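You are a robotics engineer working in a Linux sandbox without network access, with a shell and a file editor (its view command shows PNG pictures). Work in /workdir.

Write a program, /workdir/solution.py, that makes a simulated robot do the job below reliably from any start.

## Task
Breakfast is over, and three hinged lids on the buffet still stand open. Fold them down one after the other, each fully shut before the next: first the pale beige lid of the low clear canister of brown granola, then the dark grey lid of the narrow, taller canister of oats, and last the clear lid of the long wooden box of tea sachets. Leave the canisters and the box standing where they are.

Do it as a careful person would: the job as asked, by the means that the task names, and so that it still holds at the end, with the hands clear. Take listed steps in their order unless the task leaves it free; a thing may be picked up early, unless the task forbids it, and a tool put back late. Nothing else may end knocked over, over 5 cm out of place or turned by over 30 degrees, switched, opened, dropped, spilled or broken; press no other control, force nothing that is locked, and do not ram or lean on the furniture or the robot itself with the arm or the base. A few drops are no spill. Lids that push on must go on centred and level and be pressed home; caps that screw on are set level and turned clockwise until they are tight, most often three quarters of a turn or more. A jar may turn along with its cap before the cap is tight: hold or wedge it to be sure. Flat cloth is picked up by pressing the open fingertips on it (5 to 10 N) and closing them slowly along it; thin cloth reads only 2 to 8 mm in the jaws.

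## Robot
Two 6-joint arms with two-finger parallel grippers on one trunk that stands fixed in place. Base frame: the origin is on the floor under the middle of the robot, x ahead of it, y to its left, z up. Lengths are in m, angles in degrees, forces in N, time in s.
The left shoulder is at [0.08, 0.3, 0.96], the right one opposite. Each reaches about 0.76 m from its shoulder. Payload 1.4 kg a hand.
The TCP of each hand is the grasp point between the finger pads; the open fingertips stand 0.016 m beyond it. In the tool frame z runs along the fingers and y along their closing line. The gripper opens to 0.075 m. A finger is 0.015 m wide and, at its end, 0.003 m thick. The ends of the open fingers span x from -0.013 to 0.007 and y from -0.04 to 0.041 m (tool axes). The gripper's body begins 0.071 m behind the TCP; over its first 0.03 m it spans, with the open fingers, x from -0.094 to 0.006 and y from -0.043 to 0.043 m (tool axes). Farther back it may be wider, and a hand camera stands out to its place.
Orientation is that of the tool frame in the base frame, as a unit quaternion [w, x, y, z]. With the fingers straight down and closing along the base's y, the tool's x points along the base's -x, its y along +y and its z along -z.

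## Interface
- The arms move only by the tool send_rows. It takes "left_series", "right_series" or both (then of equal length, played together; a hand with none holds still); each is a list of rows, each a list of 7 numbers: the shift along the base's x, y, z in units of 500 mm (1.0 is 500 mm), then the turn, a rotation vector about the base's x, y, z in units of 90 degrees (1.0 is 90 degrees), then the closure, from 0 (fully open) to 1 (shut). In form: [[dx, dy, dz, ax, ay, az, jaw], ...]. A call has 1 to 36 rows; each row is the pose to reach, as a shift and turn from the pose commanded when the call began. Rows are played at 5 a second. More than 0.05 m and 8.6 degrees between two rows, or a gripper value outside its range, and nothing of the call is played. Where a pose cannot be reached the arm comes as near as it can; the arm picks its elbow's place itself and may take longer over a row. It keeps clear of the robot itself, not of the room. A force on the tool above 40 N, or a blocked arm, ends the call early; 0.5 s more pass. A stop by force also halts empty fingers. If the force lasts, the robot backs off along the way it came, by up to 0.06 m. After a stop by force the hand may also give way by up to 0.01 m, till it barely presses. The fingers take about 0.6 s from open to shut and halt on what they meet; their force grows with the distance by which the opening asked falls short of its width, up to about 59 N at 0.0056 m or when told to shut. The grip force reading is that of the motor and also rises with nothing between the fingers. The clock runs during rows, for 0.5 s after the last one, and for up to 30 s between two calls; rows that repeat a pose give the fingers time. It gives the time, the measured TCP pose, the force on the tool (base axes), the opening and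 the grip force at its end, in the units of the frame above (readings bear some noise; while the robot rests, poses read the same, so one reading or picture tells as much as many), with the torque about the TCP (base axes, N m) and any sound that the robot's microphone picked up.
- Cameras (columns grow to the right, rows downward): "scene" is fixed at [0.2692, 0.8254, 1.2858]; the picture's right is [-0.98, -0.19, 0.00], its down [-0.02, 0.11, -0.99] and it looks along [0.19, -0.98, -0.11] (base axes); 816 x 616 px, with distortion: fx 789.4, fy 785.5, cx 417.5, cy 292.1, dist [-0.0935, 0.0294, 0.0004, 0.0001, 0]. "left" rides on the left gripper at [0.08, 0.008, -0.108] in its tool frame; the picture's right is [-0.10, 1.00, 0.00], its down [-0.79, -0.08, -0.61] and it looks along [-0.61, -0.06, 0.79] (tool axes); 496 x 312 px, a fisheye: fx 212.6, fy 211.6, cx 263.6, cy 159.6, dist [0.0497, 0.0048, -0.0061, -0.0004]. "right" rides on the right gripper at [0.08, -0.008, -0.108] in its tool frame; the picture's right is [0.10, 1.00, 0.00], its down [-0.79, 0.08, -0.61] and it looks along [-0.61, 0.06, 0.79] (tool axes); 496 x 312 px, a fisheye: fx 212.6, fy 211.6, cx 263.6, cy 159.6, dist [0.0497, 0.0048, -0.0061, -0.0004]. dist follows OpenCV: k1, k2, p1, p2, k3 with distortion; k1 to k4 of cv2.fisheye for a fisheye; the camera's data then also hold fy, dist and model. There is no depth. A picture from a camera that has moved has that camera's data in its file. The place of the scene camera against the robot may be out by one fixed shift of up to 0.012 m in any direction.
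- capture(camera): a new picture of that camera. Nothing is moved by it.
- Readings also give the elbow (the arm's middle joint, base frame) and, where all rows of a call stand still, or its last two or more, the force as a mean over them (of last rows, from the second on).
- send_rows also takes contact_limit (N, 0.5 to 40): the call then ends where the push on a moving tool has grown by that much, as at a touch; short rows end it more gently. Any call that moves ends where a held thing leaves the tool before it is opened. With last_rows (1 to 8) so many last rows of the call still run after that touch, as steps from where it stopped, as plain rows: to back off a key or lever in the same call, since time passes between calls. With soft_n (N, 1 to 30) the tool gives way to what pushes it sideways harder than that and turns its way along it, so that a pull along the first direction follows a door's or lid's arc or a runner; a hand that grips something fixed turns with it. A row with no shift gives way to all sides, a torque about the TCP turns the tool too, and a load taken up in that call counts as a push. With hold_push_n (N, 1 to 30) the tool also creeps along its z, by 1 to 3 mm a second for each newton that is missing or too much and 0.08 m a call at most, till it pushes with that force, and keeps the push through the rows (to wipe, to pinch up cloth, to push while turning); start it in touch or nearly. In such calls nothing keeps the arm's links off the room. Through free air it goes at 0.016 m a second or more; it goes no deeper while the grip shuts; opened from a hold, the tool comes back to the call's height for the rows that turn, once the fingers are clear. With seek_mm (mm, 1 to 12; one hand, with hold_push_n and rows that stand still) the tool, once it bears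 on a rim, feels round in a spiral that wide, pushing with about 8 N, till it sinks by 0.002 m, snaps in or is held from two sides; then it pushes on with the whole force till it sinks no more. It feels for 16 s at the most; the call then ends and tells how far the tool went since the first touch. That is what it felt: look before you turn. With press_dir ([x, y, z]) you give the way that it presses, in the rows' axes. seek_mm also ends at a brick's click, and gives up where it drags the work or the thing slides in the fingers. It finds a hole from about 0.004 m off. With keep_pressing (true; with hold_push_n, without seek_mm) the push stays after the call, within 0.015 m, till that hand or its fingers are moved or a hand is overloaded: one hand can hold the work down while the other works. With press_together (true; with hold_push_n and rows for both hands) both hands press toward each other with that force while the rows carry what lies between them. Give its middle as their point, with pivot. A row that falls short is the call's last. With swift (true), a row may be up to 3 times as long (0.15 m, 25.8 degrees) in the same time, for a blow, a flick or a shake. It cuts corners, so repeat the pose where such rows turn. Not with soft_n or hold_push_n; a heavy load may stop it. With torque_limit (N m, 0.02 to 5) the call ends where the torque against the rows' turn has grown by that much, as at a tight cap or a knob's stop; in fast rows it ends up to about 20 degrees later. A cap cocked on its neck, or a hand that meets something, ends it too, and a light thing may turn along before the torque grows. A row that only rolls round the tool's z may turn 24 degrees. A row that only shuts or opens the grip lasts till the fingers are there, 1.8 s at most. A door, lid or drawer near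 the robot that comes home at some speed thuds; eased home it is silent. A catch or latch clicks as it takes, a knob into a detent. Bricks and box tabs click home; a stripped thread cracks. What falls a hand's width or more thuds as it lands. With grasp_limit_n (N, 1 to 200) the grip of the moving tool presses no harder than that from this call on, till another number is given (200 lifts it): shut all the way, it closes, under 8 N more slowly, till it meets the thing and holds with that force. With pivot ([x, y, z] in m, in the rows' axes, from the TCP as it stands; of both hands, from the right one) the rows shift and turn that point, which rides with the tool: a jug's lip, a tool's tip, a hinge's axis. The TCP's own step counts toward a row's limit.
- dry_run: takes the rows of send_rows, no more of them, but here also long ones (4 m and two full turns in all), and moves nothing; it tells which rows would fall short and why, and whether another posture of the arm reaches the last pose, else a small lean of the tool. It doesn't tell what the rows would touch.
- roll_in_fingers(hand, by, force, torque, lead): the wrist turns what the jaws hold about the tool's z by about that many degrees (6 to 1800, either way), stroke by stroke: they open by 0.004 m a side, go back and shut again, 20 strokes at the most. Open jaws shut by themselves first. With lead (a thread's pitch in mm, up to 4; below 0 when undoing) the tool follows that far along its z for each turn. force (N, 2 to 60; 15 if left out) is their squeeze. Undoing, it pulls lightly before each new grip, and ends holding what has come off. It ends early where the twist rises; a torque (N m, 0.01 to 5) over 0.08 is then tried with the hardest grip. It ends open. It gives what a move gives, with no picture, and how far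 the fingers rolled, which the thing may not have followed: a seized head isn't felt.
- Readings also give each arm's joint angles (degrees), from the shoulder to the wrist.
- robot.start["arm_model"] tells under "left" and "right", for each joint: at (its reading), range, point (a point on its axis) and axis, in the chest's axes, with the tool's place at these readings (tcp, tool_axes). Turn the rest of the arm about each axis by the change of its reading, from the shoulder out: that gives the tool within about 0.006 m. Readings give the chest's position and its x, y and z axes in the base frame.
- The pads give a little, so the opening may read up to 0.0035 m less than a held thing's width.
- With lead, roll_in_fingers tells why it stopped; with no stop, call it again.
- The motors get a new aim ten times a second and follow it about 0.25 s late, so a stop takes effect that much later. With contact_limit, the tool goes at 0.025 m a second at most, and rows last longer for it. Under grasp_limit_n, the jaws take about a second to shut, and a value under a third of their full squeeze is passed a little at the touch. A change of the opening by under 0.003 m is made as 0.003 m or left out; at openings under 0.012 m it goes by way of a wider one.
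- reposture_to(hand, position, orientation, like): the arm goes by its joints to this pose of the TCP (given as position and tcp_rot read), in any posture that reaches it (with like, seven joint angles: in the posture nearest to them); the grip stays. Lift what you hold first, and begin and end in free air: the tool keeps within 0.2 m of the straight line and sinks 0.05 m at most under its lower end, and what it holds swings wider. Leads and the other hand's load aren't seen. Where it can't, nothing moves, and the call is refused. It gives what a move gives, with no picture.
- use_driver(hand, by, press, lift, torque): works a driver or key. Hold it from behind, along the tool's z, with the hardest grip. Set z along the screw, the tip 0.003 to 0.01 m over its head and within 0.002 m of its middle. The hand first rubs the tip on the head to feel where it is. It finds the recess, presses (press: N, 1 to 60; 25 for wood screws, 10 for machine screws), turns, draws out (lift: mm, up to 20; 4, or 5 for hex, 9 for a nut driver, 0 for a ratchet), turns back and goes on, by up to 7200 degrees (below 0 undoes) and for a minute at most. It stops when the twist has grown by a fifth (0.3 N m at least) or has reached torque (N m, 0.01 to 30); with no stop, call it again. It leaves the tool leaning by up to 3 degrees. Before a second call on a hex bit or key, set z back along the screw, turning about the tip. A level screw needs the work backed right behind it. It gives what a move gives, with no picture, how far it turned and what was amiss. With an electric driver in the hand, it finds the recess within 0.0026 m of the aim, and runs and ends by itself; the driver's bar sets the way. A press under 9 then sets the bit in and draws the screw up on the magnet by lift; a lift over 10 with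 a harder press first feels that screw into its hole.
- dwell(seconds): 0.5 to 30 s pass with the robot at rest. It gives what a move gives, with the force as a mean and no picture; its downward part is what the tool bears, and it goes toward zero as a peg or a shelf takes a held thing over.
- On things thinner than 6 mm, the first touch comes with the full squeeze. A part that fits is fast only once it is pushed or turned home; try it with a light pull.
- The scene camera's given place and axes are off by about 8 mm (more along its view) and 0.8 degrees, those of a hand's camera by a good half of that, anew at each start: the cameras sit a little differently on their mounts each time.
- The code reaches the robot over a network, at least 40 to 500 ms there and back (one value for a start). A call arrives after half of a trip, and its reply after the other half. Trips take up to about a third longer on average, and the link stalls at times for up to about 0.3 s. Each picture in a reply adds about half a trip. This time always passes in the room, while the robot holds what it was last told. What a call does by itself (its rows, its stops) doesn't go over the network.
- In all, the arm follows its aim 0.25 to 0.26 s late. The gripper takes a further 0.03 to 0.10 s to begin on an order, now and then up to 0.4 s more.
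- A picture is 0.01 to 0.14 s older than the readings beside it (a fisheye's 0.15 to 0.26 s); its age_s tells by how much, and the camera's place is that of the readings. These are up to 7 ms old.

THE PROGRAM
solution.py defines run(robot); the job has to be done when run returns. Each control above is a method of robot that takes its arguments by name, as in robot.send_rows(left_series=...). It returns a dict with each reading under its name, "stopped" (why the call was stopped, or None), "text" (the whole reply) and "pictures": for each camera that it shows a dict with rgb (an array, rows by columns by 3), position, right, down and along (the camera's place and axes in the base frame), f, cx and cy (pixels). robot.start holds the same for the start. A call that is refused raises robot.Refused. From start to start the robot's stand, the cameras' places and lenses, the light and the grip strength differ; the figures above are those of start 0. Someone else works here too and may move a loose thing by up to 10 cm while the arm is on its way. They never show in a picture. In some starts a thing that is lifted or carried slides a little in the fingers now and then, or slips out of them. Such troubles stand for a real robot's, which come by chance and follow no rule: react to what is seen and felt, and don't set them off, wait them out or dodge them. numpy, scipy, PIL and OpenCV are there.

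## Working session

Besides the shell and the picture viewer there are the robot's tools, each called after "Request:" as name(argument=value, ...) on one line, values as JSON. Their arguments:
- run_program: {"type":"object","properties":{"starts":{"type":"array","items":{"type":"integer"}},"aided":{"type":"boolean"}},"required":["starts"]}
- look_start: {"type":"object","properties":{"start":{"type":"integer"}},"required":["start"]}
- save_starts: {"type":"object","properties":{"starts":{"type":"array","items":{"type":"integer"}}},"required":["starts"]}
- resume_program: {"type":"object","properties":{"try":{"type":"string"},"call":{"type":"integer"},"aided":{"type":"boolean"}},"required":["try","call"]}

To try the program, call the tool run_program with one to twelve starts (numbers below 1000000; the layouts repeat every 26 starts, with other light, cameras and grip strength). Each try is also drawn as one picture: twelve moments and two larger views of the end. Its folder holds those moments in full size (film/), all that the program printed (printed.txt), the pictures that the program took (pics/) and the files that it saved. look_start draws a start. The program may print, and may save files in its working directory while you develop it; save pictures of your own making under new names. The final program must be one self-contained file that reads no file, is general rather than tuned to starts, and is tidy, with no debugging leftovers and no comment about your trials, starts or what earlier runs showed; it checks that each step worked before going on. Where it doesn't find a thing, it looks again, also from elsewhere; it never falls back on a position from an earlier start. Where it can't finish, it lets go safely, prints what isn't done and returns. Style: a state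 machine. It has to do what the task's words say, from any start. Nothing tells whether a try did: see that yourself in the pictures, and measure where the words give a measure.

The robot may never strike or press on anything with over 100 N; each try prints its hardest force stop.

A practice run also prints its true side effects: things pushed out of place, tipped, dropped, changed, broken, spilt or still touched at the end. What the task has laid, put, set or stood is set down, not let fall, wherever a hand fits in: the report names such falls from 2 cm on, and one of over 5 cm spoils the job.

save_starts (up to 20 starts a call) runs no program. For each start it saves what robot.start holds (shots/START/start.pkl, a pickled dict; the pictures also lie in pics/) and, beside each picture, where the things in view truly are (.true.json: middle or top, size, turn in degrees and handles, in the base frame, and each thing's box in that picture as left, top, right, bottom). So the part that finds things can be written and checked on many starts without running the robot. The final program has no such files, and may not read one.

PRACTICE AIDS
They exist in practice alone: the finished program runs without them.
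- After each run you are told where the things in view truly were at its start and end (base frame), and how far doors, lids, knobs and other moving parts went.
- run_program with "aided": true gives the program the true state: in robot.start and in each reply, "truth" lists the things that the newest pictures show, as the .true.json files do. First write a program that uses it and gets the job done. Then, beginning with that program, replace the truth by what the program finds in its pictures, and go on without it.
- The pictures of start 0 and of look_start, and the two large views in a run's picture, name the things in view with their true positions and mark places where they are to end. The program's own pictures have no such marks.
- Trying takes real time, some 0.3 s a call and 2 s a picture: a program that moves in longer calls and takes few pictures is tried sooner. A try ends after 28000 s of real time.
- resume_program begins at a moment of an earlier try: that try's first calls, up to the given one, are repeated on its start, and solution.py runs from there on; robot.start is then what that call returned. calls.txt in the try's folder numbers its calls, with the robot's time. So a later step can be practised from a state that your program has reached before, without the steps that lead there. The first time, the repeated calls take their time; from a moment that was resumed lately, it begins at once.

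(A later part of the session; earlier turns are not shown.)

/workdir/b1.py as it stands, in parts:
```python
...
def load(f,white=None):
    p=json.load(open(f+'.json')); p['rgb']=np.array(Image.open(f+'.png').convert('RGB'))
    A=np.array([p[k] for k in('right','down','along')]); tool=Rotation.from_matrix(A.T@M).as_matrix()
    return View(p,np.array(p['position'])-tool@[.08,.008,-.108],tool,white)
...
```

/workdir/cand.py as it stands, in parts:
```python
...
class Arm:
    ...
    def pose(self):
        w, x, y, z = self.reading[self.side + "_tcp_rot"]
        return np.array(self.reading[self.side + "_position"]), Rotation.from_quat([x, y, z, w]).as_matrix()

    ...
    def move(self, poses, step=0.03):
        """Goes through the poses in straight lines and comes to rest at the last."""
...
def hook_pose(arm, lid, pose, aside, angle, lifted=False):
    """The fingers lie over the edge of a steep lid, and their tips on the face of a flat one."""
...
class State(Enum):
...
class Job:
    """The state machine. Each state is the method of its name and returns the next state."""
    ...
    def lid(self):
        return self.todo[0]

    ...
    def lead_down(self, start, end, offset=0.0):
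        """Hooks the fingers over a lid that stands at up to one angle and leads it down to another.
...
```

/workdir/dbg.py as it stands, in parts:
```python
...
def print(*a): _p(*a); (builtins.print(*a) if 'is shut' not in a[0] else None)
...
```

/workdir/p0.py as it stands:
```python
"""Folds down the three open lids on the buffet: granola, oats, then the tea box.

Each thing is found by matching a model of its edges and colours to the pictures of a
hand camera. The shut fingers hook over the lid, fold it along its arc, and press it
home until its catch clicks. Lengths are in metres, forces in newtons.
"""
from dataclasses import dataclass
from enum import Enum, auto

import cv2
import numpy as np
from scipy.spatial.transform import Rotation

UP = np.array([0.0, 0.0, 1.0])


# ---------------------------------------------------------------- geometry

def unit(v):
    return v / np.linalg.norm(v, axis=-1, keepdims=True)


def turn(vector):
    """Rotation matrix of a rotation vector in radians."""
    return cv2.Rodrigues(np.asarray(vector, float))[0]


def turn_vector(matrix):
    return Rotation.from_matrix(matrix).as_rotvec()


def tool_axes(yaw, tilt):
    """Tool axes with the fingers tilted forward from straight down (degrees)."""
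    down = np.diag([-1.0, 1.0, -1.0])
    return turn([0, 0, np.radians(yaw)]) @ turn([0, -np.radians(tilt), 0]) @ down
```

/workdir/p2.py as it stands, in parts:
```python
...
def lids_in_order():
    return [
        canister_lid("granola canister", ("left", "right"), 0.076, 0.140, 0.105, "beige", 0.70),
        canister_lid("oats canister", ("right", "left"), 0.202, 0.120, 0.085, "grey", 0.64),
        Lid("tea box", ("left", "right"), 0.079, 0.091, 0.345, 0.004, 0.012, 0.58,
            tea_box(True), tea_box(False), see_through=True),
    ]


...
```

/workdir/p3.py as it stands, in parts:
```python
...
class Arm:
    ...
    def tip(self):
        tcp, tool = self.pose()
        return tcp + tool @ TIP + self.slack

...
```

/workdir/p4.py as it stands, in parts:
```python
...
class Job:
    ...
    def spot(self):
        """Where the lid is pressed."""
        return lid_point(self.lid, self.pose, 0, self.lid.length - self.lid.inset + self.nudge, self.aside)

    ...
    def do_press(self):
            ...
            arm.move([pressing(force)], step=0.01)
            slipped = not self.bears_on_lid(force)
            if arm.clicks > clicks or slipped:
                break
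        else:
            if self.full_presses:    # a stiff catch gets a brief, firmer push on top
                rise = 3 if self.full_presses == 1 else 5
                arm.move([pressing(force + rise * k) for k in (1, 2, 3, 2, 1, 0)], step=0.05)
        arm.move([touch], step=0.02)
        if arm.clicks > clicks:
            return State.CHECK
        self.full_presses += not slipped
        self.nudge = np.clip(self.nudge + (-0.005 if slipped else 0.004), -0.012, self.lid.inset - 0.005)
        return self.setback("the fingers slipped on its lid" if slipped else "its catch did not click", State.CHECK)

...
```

Request:
run_program(starts=[1010,26,27,29,41,33], aided=true)

```text
start 1010: the program ran to its end; ended at 159 s after 68 calls; force stops 0; side effects: none; picture: runs/028_start1010/film.png
truly, at the start (base frame, m): granola canister lid middle [0.545, 0.13, 1.051], turned to 95.0 degrees (shut 0.0, open 150.0); oats canister lid middle [0.575, -0.01, 1.165], turned to 70.0 degrees (shut 0.0, open 150.0); tea box lid middle [0.692, 0.125, 1.022], turned to 65.0 degrees (shut 0.0, open 100.0); napkin wad middle [0.434, -0.144, 0.983], turned -90.0 degrees; granola canister middle [0.46, 0.13, 0.938], turned -90.0 degrees; napkin holder middle [0.434, -0.118, 0.97], turned -90.0 degrees; pineapple slice middle [0.509, 0.406, 0.913], turned -93.0 degrees; pineapple slice middle [0.514, 0.396, 0.932], turned 95.0 degrees; napkin wad middle [0.434, -0.127, 0.98], turned -90.0 degrees; napkin wad middle [0.434, -0.109, 0.977], turned -90.0 degrees; serving board middle [0.553, -0.309, 0.92], turned -90.0 degrees; napkin wad middle [0.434, -0.092, 0.974], turned -90.0 degrees; cheese slice middle [0.399, -0.541, 0.924], turned 40.0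 degrees; cheese slice middle [0.397, -0.543, 0.915], turned -38.0 degrees; cheese slice middle [0.41, -0.546, 0.912], turned -64.0 degrees; cheese slice middle [0.411, -0.55, 0.921], turned 14.0 degrees
truly, at the end (base frame, m): granola canister lid middle [0.458, 0.13, 0.981], turned to -0.0 degrees (shut 0.0, open 150.0); oats canister lid middle [0.527, -0.01, 1.107], turned to -0.0 degrees (shut 0.0, open 150.0); tea box lid middle [0.664, 0.125, 0.98], turned to -0.0 degrees (shut 0.0, open 100.0); napkin wad middle [0.434, -0.144, 0.983], turned -90.0 degrees; napkin wad middle [0.434, -0.127, 0.98], turned -90.0 degrees; napkin wad middle [0.434, -0.109, 0.977], turned -90.0 degrees; napkin wad middle [0.434, -0.092, 0.974], turned -90.0 degrees; granola canister middle [0.46, 0.13, 0.938], turned -90.0 degrees; napkin holder middle [0.434, -0.118, 0.97], turned -90.0 degrees; pineapple slice middle [0.514, 0.396, 0.932], turned 95.0 degrees; oats canister middle [0.53, -0.01, 1.001], turned -90.0 degrees; pineapple slice middle [0.509, 0.406, 0.913], turned -93.0 degrees; pineapple slice middle [0.561, 0.393, 0.951], turned -90.0 degrees; serving board middle [0.553, -0.309, 0.92], turned -90.0 degrees; sugar sachet middle [0.579, -0.099, 0.972], turned -89.0 degrees; sugar sachet middle [0.579, -0.099, 0.967], turned -90.0 degrees
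truly, parts that move: granola canister lid turns from 0 (shut) to 150 (open) degrees: 95 at the start, -0 to 95 on the way, -0 at the end; oats canister lid turns from 0 (shut) to 150 (open) degrees: 70 at the start, -0 to 70 on the way, -0 at the end; tea box lid turns from 0 (shut) to 100 (open) degrees: 65 at the start, -0 to 65 on the way, -0 at the end
RA 
FI 111 IN 105 AP 76 75 FO CH 42 69 PR CH 45 74 WI 
FI 102 IN 97 AP 74 74 FO CH 28 87 PR CH 27 79 WI 
FI 68 IN 94 AP 68 68 FO CH 85 99 PR CH 81 101 WI

start 26: the program ran to its end; ended at 170 s after 66 calls; force stops 0; side effects: none; picture: runs/028_start26/film.png
truly, at the start (base frame, m): granola canister lid middle [0.545, 0.18, 1.051], turned to 95.0 degrees (shut 0.0, open 150.0); oats canister lid middle [0.575, 0.04, 1.165], turned to 70.0 degrees (shut 0.0, open 150.0); tea box lid middle [0.692, 0.175, 1.022], turned to 65.0 degrees (shut 0.0, open 100.0); granola canister middle [0.46, 0.18, 0.938], turned -90.0 degrees; cheese slice middle [0.397, -0.493, 0.915], turned -38.0 degrees; cheese slice middle [0.399, -0.491, 0.924], turned 40.0 degrees; cheese slice middle [0.41, -0.496, 0.912], turned -64.0 degrees; cheese slice middle [0.411, -0.5, 0.921], turned 14.0 degrees; cheese slice middle [0.399, -0.511, 0.927], turned 66.0 degrees; cheese slice middle [0.401, -0.513, 0.918], turned -12.0 degrees; cheese slice middle [0.403, -0.513, 0.909], turned -90.0 degrees; cheese platter middle [0.458, -0.496, 0.908], turned -90.0 degrees; serving board middle [0.553, -0.259, 0.92], turned -90.0 degrees; cream cheese tub middle [0.518, -0.436, 0.943], turned -75.0 degrees; pineapple slice middle [0.509, 0.456, 0.913], turned -93.0 degrees; pineapple slice middle [0.514, 0.446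, 0.932], turned 95.0 degrees
truly, at the end (base frame, m): granola canister lid middle [0.458, 0.18, 0.981], turned to -0.0 degrees (shut 0.0, open 150.0); oats canister lid middle [0.528, 0.04, 1.107], turned to -0.0 degrees (shut 0.0, open 150.0); tea box lid middle [0.664, 0.175, 0.98], turned to -0.0 degrees (shut 0.0, open 100.0); napkin wad middle [0.434, -0.094, 0.983], turned -90.0 degrees; napkin wad middle [0.434, -0.077, 0.98], turned -90.0 degrees; napkin wad middle [0.434, -0.059, 0.977], turned -90.0 degrees; napkin wad middle [0.434, -0.042, 0.974], turned -90.0 degrees; napkin holder middle [0.434, -0.068, 0.97], turned -90.0 degrees; granola canister middle [0.46, 0.18, 0.938], turned -90.0 degrees; cream cheese tub lid middle [0.518, -0.436, 0.981], turned -75.0 degrees; serving board middle [0.553, -0.259, 0.92], turned -90.0 degrees; oats canister middle [0.53, 0.04, 1.001], turned -90.0 degrees; cheese slice middle [0.399, -0.491, 0.924], turned 40.0 degrees; cheese slice middle [0.397, -0.493, 0.915], turned -38.0 degrees; cheese slice middle [0.411, -0.5, 0.921], turned 14.0 degrees; cheese slice middle [0.399, -0.511, 0.927], turned 66.0 degrees
truly, parts that move: granola canister lid turns from 0 (shut) to 150 (open) degrees: 95 at the start, -0 to 95 on the way, -0 at the end; oats canister lid turns from 0 (shut) to 150 (open) degrees: 70 at the start, -0 to 70 on the way, -0 at the end; tea box lid turns from 0 (shut) to 100 (open) degrees: 65 at the start, -0 to 65 on the way, -0 at the end
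RA 
FI 133 IN 122 AP 80 80 FO CH 43 75 PR CH 44 80 WI 
FI 83 IN 81 AP 67 67 FO CH 35 88 PR CH 29 86 WI 
FI 67 IN 91 AP 69 69 FO CH 83 97 PR CH 79 98 WI

start 27: the program ran to its end; ended at 158 s after 65 calls; force stops 0; side effects: none; picture: runs/028_start27/film.png
truly, at the start (base frame, m): granola canister lid middle [0.595, 0.08, 1.051], turned to 95.0 degrees (shut 0.0, open 150.0); oats canister lid middle [0.625, -0.06, 1.165], turned to 70.0 degrees (shut 0.0, open 150.0); tea box lid middle [0.742, 0.075, 1.022], turned to 65.0 degrees (shut 0.0, open 100.0); napkin wad middle [0.484, -0.194, 0.983], turned -90.0 degrees; napkin holder middle [0.484, -0.168, 0.97], turned -90.0 degrees; napkin wad middle [0.484, -0.177, 0.98], turned -90.0 degrees; napkin wad middle [0.484, -0.159, 0.977], turned -90.0 degrees; napkin wad middle [0.484, -0.142, 0.974], turned -90.0 degrees; pineapple slice middle [0.559, 0.356, 0.913], turned -93.0 degrees; pineapple slice middle [0.564, 0.346, 0.932], turned 95.0 degrees; pineapple slice middle [0.553, 0.446, 0.951], turned -89.0 degrees; pineapple slice middle [0.555, 0.457, 0.913], turned -88.0 degrees; granola canister middle [0.51, 0.08, 0.938], turned -90.0 degrees; serving board middle [0.603, -0.359, 0.92], turned -90.0 degrees; pineapple slice middle [0.56, 0.458, 0.932], turned -85.0 degrees; pineapple slice middle [0.613, 0.345, 0.913], turned -92.0 degrees
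truly, at the end (base frame, m): granola canister lid middle [0.508, 0.08, 0.981], turned to -0.0 degrees (shut 0.0, open 150.0); oats canister lid middle [0.578, -0.06, 1.107], turned to -0.0 degrees (shut 0.0, open 150.0); tea box lid middle [0.714, 0.075, 0.98], turned to -0.0 degrees (shut 0.0, open 100.0); napkin wad middle [0.484, -0.194, 0.983], turned -90.0 degrees; napkin wad middle [0.484, -0.177, 0.98], turned -90.0 degrees; napkin wad middle [0.484, -0.159, 0.977], turned -90.0 degrees; napkin wad middle [0.484, -0.142, 0.974], turned -90.0 degrees; napkin holder middle [0.484, -0.168, 0.97], turned -90.0 degrees; granola canister middle [0.51, 0.08, 0.938], turned -90.0 degrees; oats canister middle [0.58, -0.06, 1.001], turned -90.0 degrees; pineapple slice middle [0.564, 0.346, 0.932], turned 95.0 degrees; sugar sachet middle [0.629, -0.149, 0.972], turned -89.0 degrees; sugar sachet middle [0.629, -0.149, 0.967], turned -90.0 degrees; pineapple slice middle [0.559, 0.356, 0.913], turned -93.0 degrees; pineapple slice middle [0.553, 0.446, 0.951], turned -89.0 degrees; pineapple slice middle [0.611, 0.343, 0.951], turned -90.0 degrees
truly, parts that move: granola canister lid turns from 0 (shut) to 150 (open) degrees: 95 at the start, -0 to 95 on the way, -0 at the end; oats canister lid turns from 0 (shut) to 150 (open) degrees: 70 at the start, -0 to 70 on the way, -0 at the end; tea box lid turns from 0 (shut) to 100 (open) degrees: 65 at the start, -0 to 65 on the way, -0 at the end
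RA 
FI 132 IN 110 AP 81 81 FO CH 32 70 PR CH 34 80 WI 
FI 86 IN 82 AP 75 75 FO CH 24 84 PR CH 26 84 WI 
FI 60 IN 93 AP 69 69 FO CH 80 90 PR CH 77 92 WI

start 29: the program ran to its end; ended at 148 s after 64 calls; force stops 0; side effects: none; picture: runs/028_start29/film.png
truly, at the start (base frame, m): granola canister lid middle [0.545, 0.18, 1.051], turned to 95.0 degrees (shut 0.0, open 150.0); oats canister lid middle [0.575, 0.04, 1.165], turned to 70.0 degrees (shut 0.0, open 150.0); tea box lid middle [0.692, 0.175, 1.022], turned to 65.0 degrees (shut 0.0, open 100.0); granola canister middle [0.46, 0.18, 0.938], turned -90.0 degrees; cheese slice middle [0.397, -0.493, 0.915], turned -38.0 degrees; cheese slice middle [0.399, -0.491, 0.924], turned 40.0 degrees; cheese slice middle [0.41, -0.496, 0.912], turned -64.0 degrees; cheese slice middle [0.411, -0.5, 0.921], turned 14.0 degrees; cheese slice middle [0.399, -0.511, 0.927], turned 66.0 degrees; cheese slice middle [0.401, -0.513, 0.918], turned -12.0 degrees; cheese slice middle [0.403, -0.513, 0.909], turned -90.0 degrees; cheese platter middle [0.458, -0.496, 0.908], turned -90.0 degrees; serving board middle [0.553, -0.259, 0.92], turned -90.0 degrees; cream cheese tub middle [0.518, -0.436, 0.943], turned -75.0 degrees; pineapple slice middle [0.509, 0.456, 0.913], turned -93.0 degrees; napkin wad middle [0.434, -0.094, 0.983], turned -90.0 degrees
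truly, at the end (base frame, m): granola canister lid middle [0.458, 0.18, 0.981], turned to -0.0 degrees (shut 0.0, open 150.0); oats canister lid middle [0.527, 0.04, 1.107], turned to -0.0 degrees (shut 0.0, open 150.0); tea box lid middle [0.664, 0.175, 0.98], turned to -0.0 degrees (shut 0.0, open 100.0); napkin wad middle [0.434, -0.094, 0.983], turned -90.0 degrees; napkin wad middle [0.434, -0.077, 0.98], turned -90.0 degrees; napkin wad middle [0.434, -0.059, 0.977], turned -90.0 degrees; napkin wad middle [0.434, -0.042, 0.974], turned -90.0 degrees; granola canister middle [0.46, 0.18, 0.938], turned -90.0 degrees; napkin holder middle [0.434, -0.068, 0.97], turned -90.0 degrees; oats canister middle [0.53, 0.04, 1.001], turned -90.0 degrees; cream cheese tub lid middle [0.518, -0.436, 0.981], turned -75.0 degrees; serving board middle [0.553, -0.259, 0.92], turned -90.0 degrees; cheese slice middle [0.399, -0.491, 0.924], turned 40.0 degrees; cheese slice middle [0.397, -0.493, 0.915], turned -38.0 degrees; cheese slice middle [0.411, -0.5, 0.921], turned 14.0 degrees; cheese slice middle [0.399, -0.511, 0.927], turned 66.0 degrees
truly, parts that move: granola canister lid turns from 0 (shut) to 150 (open) degrees: 95 at the start, -0 to 95 on the way, -0 at the end; oats canister lid turns from 0 (shut) to 150 (open) degrees: 70 at the start, -0 to 70 on the way, -0 at the end; tea box lid turns from 0 (shut) to 100 (open) degrees: 65 at the start, -0 to 65 on the way, -0 at the end
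RA 
FI 114 IN 122 AP 76 76 FO CH 39 67 PR CH 42 78 WI 
FI 82 IN 88 AP 74 74 FO CH 39 80 PR CH 29 84 WI 
FI 67 IN 93 AP 70 70 FO CH 87 102 PR CH 83 102 WI

start 41: the program ran to its end; ended at 155 s after 65 calls; force stops 0; side effects: none; picture: runs/028_start41/film.png
truly, at the start (base frame, m): granola canister lid middle [0.595, 0.08, 1.051], turned to 95.0 degrees (shut 0.0, open 150.0); oats canister lid middle [0.625, -0.06, 1.165], turned to 70.0 degrees (shut 0.0, open 150.0); tea box lid middle [0.742, 0.075, 1.022], turned to 65.0 degrees (shut 0.0, open 100.0); napkin wad middle [0.484, -0.194, 0.983], turned -90.0 degrees; napkin holder middle [0.484, -0.168, 0.97], turned -90.0 degrees; napkin wad middle [0.484, -0.177, 0.98], turned -90.0 degrees; napkin wad middle [0.484, -0.159, 0.977], turned -90.0 degrees; napkin wad middle [0.484, -0.142, 0.974], turned -90.0 degrees; pineapple slice middle [0.559, 0.356, 0.913], turned -93.0 degrees; pineapple slice middle [0.564, 0.346, 0.932], turned 95.0 degrees; pineapple slice middle [0.553, 0.446, 0.951], turned -89.0 degrees; pineapple slice middle [0.555, 0.457, 0.913], turned -88.0 degrees; granola canister middle [0.51, 0.08, 0.938], turned -90.0 degrees; pineapple slice middle [0.56, 0.458, 0.932], turned -85.0 degrees; serving board middle [0.603, -0.359, 0.92], turned -90.0 degrees; pineapple slice middle [0.613, 0.345, 0.913], turned -92.0 degrees
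truly, at the end (base frame, m): granola canister lid middle [0.508, 0.08, 0.981], turned to -0.0 degrees (shut 0.0, open 150.0); oats canister lid middle [0.578, -0.06, 1.107], turned to -0.0 degrees (shut 0.0, open 150.0); tea box lid middle [0.714, 0.075, 0.98], turned to -0.0 degrees (shut 0.0, open 100.0); napkin wad middle [0.484, -0.194, 0.983], turned -90.0 degrees; napkin wad middle [0.484, -0.177, 0.98], turned -90.0 degrees; napkin wad middle [0.484, -0.159, 0.977], turned -90.0 degrees; napkin wad middle [0.484, -0.142, 0.974], turned -90.0 degrees; napkin holder middle [0.484, -0.168, 0.97], turned -90.0 degrees; granola canister middle [0.51, 0.08, 0.938], turned -90.0 degrees; oats canister middle [0.58, -0.06, 1.001], turned -90.0 degrees; pineapple slice middle [0.564, 0.346, 0.932], turned 95.0 degrees; pineapple slice middle [0.559, 0.356, 0.913], turned -93.0 degrees; pineapple slice middle [0.553, 0.446, 0.951], turned -89.0 degrees; pineapple slice middle [0.611, 0.343, 0.951], turned -90.0 degrees; sugar sachet middle [0.629, -0.149, 0.972], turned -89.0 degrees; sugar sachet middle [0.629, -0.149, 0.967], turned -90.0 degrees
truly, parts that move: granola canister lid turns from 0 (shut) to 150 (open) degrees: 95 at the start, -0 to 95 on the way, -0 at the end; oats canister lid turns from 0 (shut) to 150 (open) degrees: 70 at the start, -0 to 70 on the way, -0 at the end; tea box lid turns from 0 (shut) to 100 (open) degrees: 65 at the start, -0 to 65 on the way, -0 at the end
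RA 
FI 134 IN 120 AP 85 85 FO CH 36 80 PR CH 36 83 WI 
FI 83 IN 79 AP 76 76 FO CH 25 78 PR CH 26 78 WI 
FI 65 IN 92 AP 68 69 FO CH 76 90 PR CH 79 94 WI

start 33: the program ran to its end; ended at 172 s after 73 calls; force stops 0; side effects: none; picture: runs/028_start33/film.png
truly, at the start (base frame, m): granola canister lid middle [0.595, 0.08, 1.051], turned to 95.0 degrees (shut 0.0, open 150.0); oats canister lid middle [0.625, -0.06, 1.165], turned to 70.0 degrees (shut 0.0, open 150.0); tea box lid middle [0.742, 0.075, 1.022], turned to 65.0 degrees (shut 0.0, open 100.0); napkin wad middle [0.484, -0.194, 0.983], turned -90.0 degrees; napkin holder middle [0.484, -0.168, 0.97], turned -90.0 degrees; napkin wad middle [0.484, -0.177, 0.98], turned -90.0 degrees; napkin wad middle [0.484, -0.159, 0.977], turned -90.0 degrees; napkin wad middle [0.484, -0.142, 0.974], turned -90.0 degrees; pineapple slice middle [0.559, 0.356, 0.913], turned -93.0 degrees; pineapple slice middle [0.564, 0.346, 0.932], turned 95.0 degrees; pineapple slice middle [0.553, 0.446, 0.951], turned -89.0 degrees; pineapple slice middle [0.555, 0.457, 0.913], turned -88.0 degrees; granola canister middle [0.51, 0.08, 0.938], turned -90.0 degrees; serving board middle [0.603, -0.359, 0.92], turned -90.0 degrees; pineapple slice middle [0.56, 0.458, 0.932], turned -85.0 degrees; pineapple slice middle [0.613, 0.345, 0.913], turned -92.0 degrees
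truly, at the end (base frame, m): granola canister lid middle [0.508, 0.08, 0.981], turned to -0.0 degrees (shut 0.0, open 150.0); oats canister lid middle [0.578, -0.06, 1.107], turned to -0.0 degrees (shut 0.0, open 150.0); tea box lid middle [0.714, 0.075, 0.98], turned to -0.0 degrees (shut 0.0, open 100.0); napkin wad middle [0.484, -0.194, 0.983], turned -90.0 degrees; napkin wad middle [0.484, -0.177, 0.98], turned -90.0 degrees; napkin wad middle [0.484, -0.159, 0.977], turned -90.0 degrees; napkin wad middle [0.484, -0.142, 0.974], turned -90.0 degrees; napkin holder middle [0.484, -0.168, 0.97], turned -90.0 degrees; granola canister middle [0.51, 0.08, 0.938], turned -90.0 degrees; oats canister middle [0.58, -0.06, 1.001], turned -90.0 degrees; pineapple slice middle [0.564, 0.346, 0.932], turned 95.0 degrees; pineapple slice middle [0.559, 0.356, 0.913], turned -93.0 degrees; sugar sachet middle [0.629, -0.149, 0.972], turned -89.0 degrees; sugar sachet middle [0.629, -0.149, 0.967], turned -90.0 degrees; pineapple slice middle [0.553, 0.446, 0.951], turned -89.0 degrees; pineapple slice middle [0.611, 0.343, 0.951], turned -90.0 degrees
truly, parts that move: granola canister lid turns from 0 (shut) to 150 (open) degrees: 95 at the start, -0 to 95 on the way, -0 at the end; oats canister lid turns from 0 (shut) to 150 (open) degrees: 70 at the start, -0 to 70 on the way, -0 at the end; tea box lid turns from 0 (shut) to 100 (open) degrees: 65 at the start, -0 to 65 on the way, -0 at the end
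RA 
FI 140 IN 129 AP 78 78 FO CH 36 75 PR CH 38 80 WI 
FI 91 IN 82 AP 69 69 FO CH 27 80 PR CH 27 81 WI 
FI 65 IN 93 AP 67 67 FO CH 79 92 PR CH 83 93 PR CH 82 94 WI
```

```bash
cd /workdir && sed -n '/^tpress/,$p' runs/028_start33/out.txt | grep -v -E "lean|track" | sed -E 's/cmd \[[^]]*\] //; s/gran=.*tea /tea/; s/@.*//; s/ +/ /g' | cut -c1-120 | head -26; for d in runs/028*; do echo $d $(grep -B1 -E '^[got]check' $d/out.txt | grep -o -E 'gran=.*tea =[-0-9.]+' | sed -E 's/gran=|oats=|tea =//g' | tr '\n' '|'); done
cat > fault4.py <<'EOF'
# the tea lid is left ajar by its first fold
_fold = Job.do_fold; _N = []
def _ff(self):
    if self.lid.name[0] != 't' or _N: return _fold(self)
    _N.append(1); self.touched = True; self.lead_down(self.pose[4], 27, self.offset)
    self.arm.move([hook_pose(self.arm, self.lid, self.pose, self.aside, 35, True)]); _SUM.append('(ajar)')
    return State.CHECK
Job.do_fold = _ff
EOF
cat cand.py dbg.py fault4.py > solution.py
```

```text
tpress
 l t 124.3 tilt 64 err [-2. 3. 2.] tip [0.705 0.19 1.083] F [-9.69, 1.84, -4.79] None [] tea=2.6
 l t 129.3 tilt 50 err [ 0. 1. -6.] tip [0.686 0.192 0.986] F [7.45, -1.01, 1.86] None [] tea=2.5
 l t 131.7 tilt 52 err [1. 2. 5.] tip [0.675 0.193 0.984] F [8.0, -0.48, 5.08] None [] tea=2.3
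 l t 133.4 tilt 46 err [ 8. -1. 27.] tip [0.667 0.195 0.975] F [1.28, -0.17, 4.08] None [] tea=2.4
 l t 134.8 tilt 42 err [1. 0. 7.] tip [0.649 0.198 0.937] F [-2.47, 0.73, -0.05] None [] tea=2.8
 l t 136.4 tilt 52 err [ -6. 2. -20.] tip [0.666 0.194 0.959] F [0.62, 0.06, -2.35] None [] tea=2.8
tcheck
 l t 138.2 tilt 52 err [ 2. 1. -11.] tip [0.645 0.198 1.034] F [2.0, -0.41, -1.46] None [] tea=2.7
tpress
 l t 143.9 tilt 64 err [-2. 0. 5.] tip [0.71 0.188 1.085] F [-8.37, 1.58, -3.13] None [] tea=2.7
 l t 148.9 tilt 50 err [-0. 0. -1.] tip [0.691 0.192 0.99 ] F [-0.12, -0.18, 0.56] None [] tea=2.6
 l t 151.1 tilt 54 err [ 6. -1. 6.] tip [0.69 0.191 0.984] F [8.0, -1.44, 2.91] None [] tea=2.5
 l t 153.5 tilt 54 err [ 7. -1. 7.] tip [0.684 0.192 0.985] F [10.35, -2.09, 4.02] None [] tea=2.5
 l t 155.2 tilt 49 err [15. -3. 37.] tip [0.683 0.192 0.983] F [-6.72, 1.19, 1.43] None [] tea=2.3
 l t 156.8 tilt 46 err [24. -5. 54.] tip [0.683 0.192 0.982] F [-1.82, 0.75, 4.94] None [] tea=2.1
 l t 158.4 tilt 42 err [34. -6. 71.] tip [0.683 0.192 0.98 ] F [0.12, 0.17, 7.17] None [] tea=1.9
 l t 160.0 tilt 38 err [44. -8. 87.] tip [0.682 0.192 0.979] F [0.12, -0.58, 8.93] None [] tea=1.7
 l t 161.4 tilt 35 err [ 53. -10. 99.] tip [0.68 0.192 0.975] F [-2.33, 0.55, 9.94] None ['heard: click'] tea=-0.0
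 l t 163.6 tilt 54 err [ 4. -1. 3.] tip [0.681 0.192 0.981] F [-0.08, 0.16, -0.48] None [] tea=-0.0
tcheck
 l t 165.3 tilt 54 err [ 2. -0. -9.] tip [0.649 0.198 1.034] F [0.33, 0.19, -2.58] None [] tea=-0.0
twithdraw
 l t 171.8 tilt 52 err [ 2. -0. -3.] tip [0.29 0.226 1.203] F [0.13, 2.29, -4.16] None [] tea=-0.0
The lid of the tea box is shut.
SUM RA FI 140 IN 129 AP 78 78 FO CH 36 75 PR CH 38 80 WI FI 91 IN 82 AP 69 69 FO CH 27 80 PR CH 27 81 WI FI 65 IN 93 AP 
runs/028_start1010 2.6 70.0 65.0|-0.0 70.0 65.0|-0.0 2.6 65.0|-0.0 -0.0 65.0|-0.0 -0.0 3.5|-0.0 -0.0 -0.0|
runs/028_start26 2.1 70.0 65.0|-0.0 70.0 65.0|-0.0 2.4 65.0|-0.0 -0.0 65.0|-0.0 -0.0 2.4|-0.0 -0.0 -0.0|
runs/028_start27 2.5 70.0 65.0|-0.0 70.0 65.0|-0.0 2.3 65.0|-0.0 -0.0 65.0|-0.0 -0.0 2.8|-0.0 -0.0 -0.0|
runs/028_start29 2.0 70.0 65.0|0.2 70.0 65.0|-0.0 2.6 65.0|-0.0 -0.0 65.0|-0.0 -0.0 3.8|-0.0 -0.0 -0.0|
runs/028_start33 2.4 70.0 65.0|-0.0 70.0 65.0|-0.0 2.5 65.0|-0.0 -0.0 65.0|-0.0 -0.0 2.5|-0.0 -0.0 2.8|-0.0 -0.0 -0.0|
runs/028_start41 2.2 70.0 65.0|-0.0 70.0 65.0|-0.0 2.4 65.0|-0.0 -0.0 65.0|-0.0 -0.0 3.0|-0.0 -0.0 -0.0|
```

Request:
run_program(starts=[1010,32], aided=true)

```text
start 1010: the program ran to its end; ended at 166 s after 71 calls; force stops 0; side effects: none; picture: runs/029_start1010/film.png
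truly, at the start (base frame, m): granola canister lid middle [0.545, 0.13, 1.051], turned to 95.0 degrees (shut 0.0, open 150.0); oats canister lid middle [0.575, -0.01, 1.165], turned to 70.0 degrees (shut 0.0, open 150.0); tea box lid middle [0.692, 0.125, 1.022], turned to 65.0 degrees (shut 0.0, open 100.0); napkin wad middle [0.434, -0.144, 0.983], turned -90.0 degrees; granola canister middle [0.46, 0.13, 0.938], turned -90.0 degrees; napkin holder middle [0.434, -0.118, 0.97], turned -90.0 degrees; pineapple slice middle [0.509, 0.406, 0.913], turned -93.0 degrees; pineapple slice middle [0.514, 0.396, 0.932], turned 95.0 degrees; napkin wad middle [0.434, -0.127, 0.98], turned -90.0 degrees; napkin wad middle [0.434, -0.109, 0.977], turned -90.0 degrees; serving board middle [0.553, -0.309, 0.92], turned -90.0 degrees; napkin wad middle [0.434, -0.092, 0.974], turned -90.0 degrees; cheese slice middle [0.399, -0.541, 0.924], turned 40.0 degrees; cheese slice middle [0.397, -0.543, 0.915], turned -38.0 degrees; cheese slice middle [0.41, -0.546, 0.912], turned -64.0 degrees; cheese slice middle [0.411, -0.55, 0.921], turned 14.0 degrees
truly, at the end (base frame, m): granola canister lid middle [0.458, 0.13, 0.981], turned to -0.0 degrees (shut 0.0, open 150.0); oats canister lid middle [0.528, -0.01, 1.107], turned to -0.0 degrees (shut 0.0, open 150.0); tea box lid middle [0.664, 0.125, 0.98], turned to -0.0 degrees (shut 0.0, open 100.0); napkin wad middle [0.434, -0.144, 0.983], turned -90.0 degrees; napkin wad middle [0.434, -0.127, 0.98], turned -90.0 degrees; napkin wad middle [0.434, -0.109, 0.977], turned -90.0 degrees; napkin wad middle [0.434, -0.092, 0.974], turned -90.0 degrees; granola canister middle [0.46, 0.13, 0.938], turned -90.0 degrees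; napkin holder middle [0.434, -0.118, 0.97], turned -90.0 degrees; pineapple slice middle [0.514, 0.396, 0.932], turned 95.0 degrees; oats canister middle [0.53, -0.01, 1.001], turned -90.0 degrees; pineapple slice middle [0.509, 0.406, 0.913], turned -93.0 degrees; pineapple slice middle [0.561, 0.393, 0.951], turned -90.0 degrees; serving board middle [0.553, -0.309, 0.92], turned -90.0 degrees; sugar sachet middle [0.579, -0.099, 0.972], turned -89.0 degrees; sugar sachet middle [0.579, -0.099, 0.967], turned -90.0 degrees
truly, parts that move: granola canister lid turns from 0 (shut) to 150 (open) degrees: 95 at the start, -0 to 95 on the way, -0 at the end; oats canister lid turns from 0 (shut) to 150 (open) degrees: 70 at the start, -0 to 70 on the way, -0 at the end; tea box lid turns from 0 (shut) to 100 (open) degrees: 65 at the start, -0 to 65 on the way, -0 at the end
RA 
FI 111 IN 105 AP 75 75 FO CH 44 69 PR CH 42 73 WI 
FI 103 IN 96 AP 73 73 FO CH 27 86 PR CH 27 82 WI 
FI 70 IN 93 AP 70 70 (ajar) CH 86 95 PR CH 81 100 WI

start 32: the program ran to its end; ended at 174 s after 66 calls; force stops 0; side effects: none; picture: runs/029_start32/film.png
truly, at the start (base frame, m): granola canister lid middle [0.545, 0.18, 1.051], turned to 95.0 degrees (shut 0.0, open 150.0); oats canister lid middle [0.575, 0.04, 1.165], turned to 70.0 degrees (shut 0.0, open 150.0); tea box lid middle [0.692, 0.175, 1.022], turned to 65.0 degrees (shut 0.0, open 100.0); granola canister middle [0.46, 0.18, 0.938], turned -90.0 degrees; cheese slice middle [0.397, -0.493, 0.915], turned -38.0 degrees; cheese slice middle [0.399, -0.491, 0.924], turned 40.0 degrees; cheese slice middle [0.41, -0.496, 0.912], turned -64.0 degrees; cheese slice middle [0.411,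 -0.5, 0.921], turned 14.0 degrees; cheese slice middle [0.399, -0.511, 0.927], turned 66.0 degrees; cheese slice middle [0.401, -0.513, 0.918], turned -12.0 degrees; cheese slice middle [0.403, -0.513, 0.909], turned -90.0 degrees; cheese platter middle [0.458, -0.496, 0.908], turned -90.0 degrees; serving board middle [0.553, -0.259, 0.92], turned -90.0 degrees; pineapple slice middle [0.509, 0.456, 0.913], turned -93.0 degrees; pineapple slice middle [0.514, 0.446, 0.932], turned 95.0 degrees; cream cheese tub middle [0.518, -0.436, 0.943], turned -75.0 degrees
truly, at the end (base frame, m): granola canister lid middle [0.458, 0.18, 0.981], turned to -0.0 degrees (shut 0.0, open 150.0); oats canister lid middle [0.527, 0.04, 1.107], turned to -0.0 degrees (shut 0.0, open 150.0); tea box lid middle [0.664, 0.175, 0.98], turned to -0.0 degrees (shut 0.0, open 100.0); napkin wad middle [0.434, -0.094, 0.983], turned -90.0 degrees; napkin wad middle [0.434, -0.077, 0.98], turned -90.0 degrees; napkin wad middle [0.434, -0.059, 0.977], turned -90.0 degrees; granola canister middle [0.46, 0.18, 0.938], turned -90.0 degrees; napkin wad middle [0.434, -0.042, 0.974], turned -90.0 degrees; napkin holder middle [0.434, -0.068, 0.97], turned -90.0 degrees; oats canister middle [0.53, 0.04, 1.001], turned -90.0 degrees; cream cheese tub lid middle [0.518, -0.436, 0.981], turned -75.0 degrees; serving board middle [0.553, -0.259, 0.92], turned -90.0 degrees; cheese slice middle [0.399, -0.491, 0.924], turned 40.0 degrees; pineapple slice middle [0.514, 0.446, 0.932], turned 95.0 degrees; cheese slice middle [0.397, -0.493, 0.915], turned -38.0 degrees; cheese slice middle [0.399, -0.511, 0.927], turned 66.0 degrees
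truly, parts that move: granola canister lid turns from 0 (shut) to 150 (open) degrees: 95 at the start, -0 to 95 on the way, -0 at the end; oats canister lid turns from 0 (shut) to 150 (open) degrees: 70 at the start, -0 to 70 on the way, -0 at the end; tea box lid turns from 0 (shut) to 100 (open) degrees: 65 at the start, -0 to 65 on the way, -0 at the end
RA 
FI 111 IN 109 AP 73 73 FO CH 43 68 PR CH 36 78 WI 
FI 81 IN 91 AP 71 71 FO CH 36 86 PR CH 28 84 WI 
FI 66 IN 91 AP 69 69 (ajar) CH 90 99 PR CH 83 101 WI
```

```bash
cd /workdir && cp cand.py solution.py; for d in runs/029*; do echo $d $(sed -n '/^tapproach/,$p' $d/out.txt | grep -o -E '^t[a-z]+|tea =[-0-9.]+' | sed 's/tea =//' | tr '\n' ' '); done; awk 'length>120{print FNR": "length}' solution.py; md5sum solution.py
```

```text
runs/029_start1010 tapproach 65.0 65.0 25.7 25.7 tcheck 25.7 tpress 25.7 2.6 2.5 2.4 2.4 2.3 2.1 1.9 1.8 1.4 -0.0 -0.0 tcheck -0.0 twithdraw -0.0
runs/029_start32 tapproach 65.0 65.0 28.0 28.0 tcheck 28.0 tpress 28.0 2.7 2.5 2.2 2.2 2.0 1.6 -0.0 -0.0 tcheck -0.0 twithdraw -0.0
d042a2a875819df925812142739fbd29  solution.py
```

```bash
cd /workdir && sed -n '/^tinspect/,$p' runs/028_start33/out.txt | grep -E "^t|lean|track|search" | sed -E 's/ +/ /g; s/shift.*//' | tr '\n' ';' | cut -c1-900; echo; python - <<'EOF'
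import pickle,glob,numpy as np
d=[]
for f in sorted(glob.glob('runs/0[12]*/log.pkl')):
    if int(f[5:8])<12 or int(f[5:8]) in (19,29): continue
    L=[e for e in pickle.load(open(f,'rb')) if e['tag'] in('tinspect','tcheck') and e['fits']]
    T=[e['TR']['tea box lid']['now'] for e in L]
    I=[e['fits'][0][1][0] for e,t in zip(L,T) if e['tag']=='tinspect' and t>60]
    C=[e['fits'][-1][1][0] for e,t in zip(L,T) if e['tag']=='tcheck' and 1<t<8]
    S=[e['fits'][-1][1][0] for e,t in zip(L,T) if e['tag']=='tcheck' and t<1]
    if I and C and S: d.append((f[5:8]+f[14:-8],'%.0f/%.0f'%((I[-1]-S[0])*1e3,(C[0]-S[0])*1e3)))
print(' '.join(a+':'+b for a,b in d))
EOF
```

```text
tinspect; lean [-2.8 -0.2 0. ] slack [ 0. -2. 3.]; search 0.93 [ 0.751 0.078 0.979 -2.148 63.21 ] ;tapproach; lean [-2.4 -0.4 0. ] slack [-0. 2. 2.]; track 0.67 [ 0.752 0.085 0.974 1.261 63.21 ] ; track 0.67 [ 0.752 0.085 0.974 1.412 63.21 ] ;tfold;tcheck; lean [-3. -0.1 0. ] slack [ 0. -1. 2.]; track 0.79 [ 0.753 0.077 0.976 -0.911 88.967] ; track 0.92 [ 0.75 0.078 0.979 -1.006 3.03 ] ;tpress;tcheck; lean [-2.9 -0. 0. ] slack [ 0. -1. 2.]; track 0.83 [ 0.756 0.077 0.976 -1.917 90.312] ; track 0.93 [ 0.754 0.078 0.978 -1.614 2.93 ] ;tpress;tcheck; lean [-2.9 0. 0. ] slack [-0. -1. 2.]; track 0.82 [ 0.758 0.07 0.974 -1.759 92.762] ; track 0.94 [ 0.752 0.079 0.979 -1.195 0.075] ;twithdraw;

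0121:0/2 0122:-0/2 01221:3/3 0131:0/2 0132:0/-0 01321:3/2 0134:-5/0 0135:2/-1 0136:2/0 0146:-2/-2 0156:0/-0 0161:2/3 01615:2/-0 0165:4/1 0166:-0/-1 01711:-2/0 0177:-4/1 01811:-1/0 01812:-3/-2 0187:-9/-2 0211010:-8/-4 02726:-1/-1 02727:8/2 02728:-1/1 0281010:-7/3 02826:-0/-1 02827:3/3 02829:-0/1 02833:-0/-2 02841:1/-1
```

```bash
cd /workdir && python - <<'EOF'
def rep(s,a,b):
    assert s.count(a)==1,(a,s.count(a)); return s.replace(a,b)
s=open('p2.py').read(); s=rep(s,"0.004, 0.012, 0.58,","0.004, 0.016, 0.58,"); open('p2.py','w').write(s)
s=open('p4.py').read()
s=rep(s,'''        arm.move([touch], step=0.02)
''','''        if arm.tip()[2] > self.spot()[2] - 0.035:    # from below the edge, that would push the thing
            arm.move([touch], step=0.02)
''')
open('p4.py','w').write(s)
EOF
cat p0.py p1.py p2.py p3.py p4.py > solution.py; cp solution.py final_v2.py; python -c "import solution"; awk 'length>120{print FNR": "length}' solution.py; md5sum solution.py; grep -h -o -E "tip \[[^]]*\].*heard: click.*tea =-0" runs/01[2-8]*/out.txt runs/028*/out.txt | awk '{print $4}' | tr -d ']' | sort -n | head -3
```

```text
9600fd3ba7b099ba9acc9fbc7409c7c7  solution.py
0.964
0.967
0.968
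```

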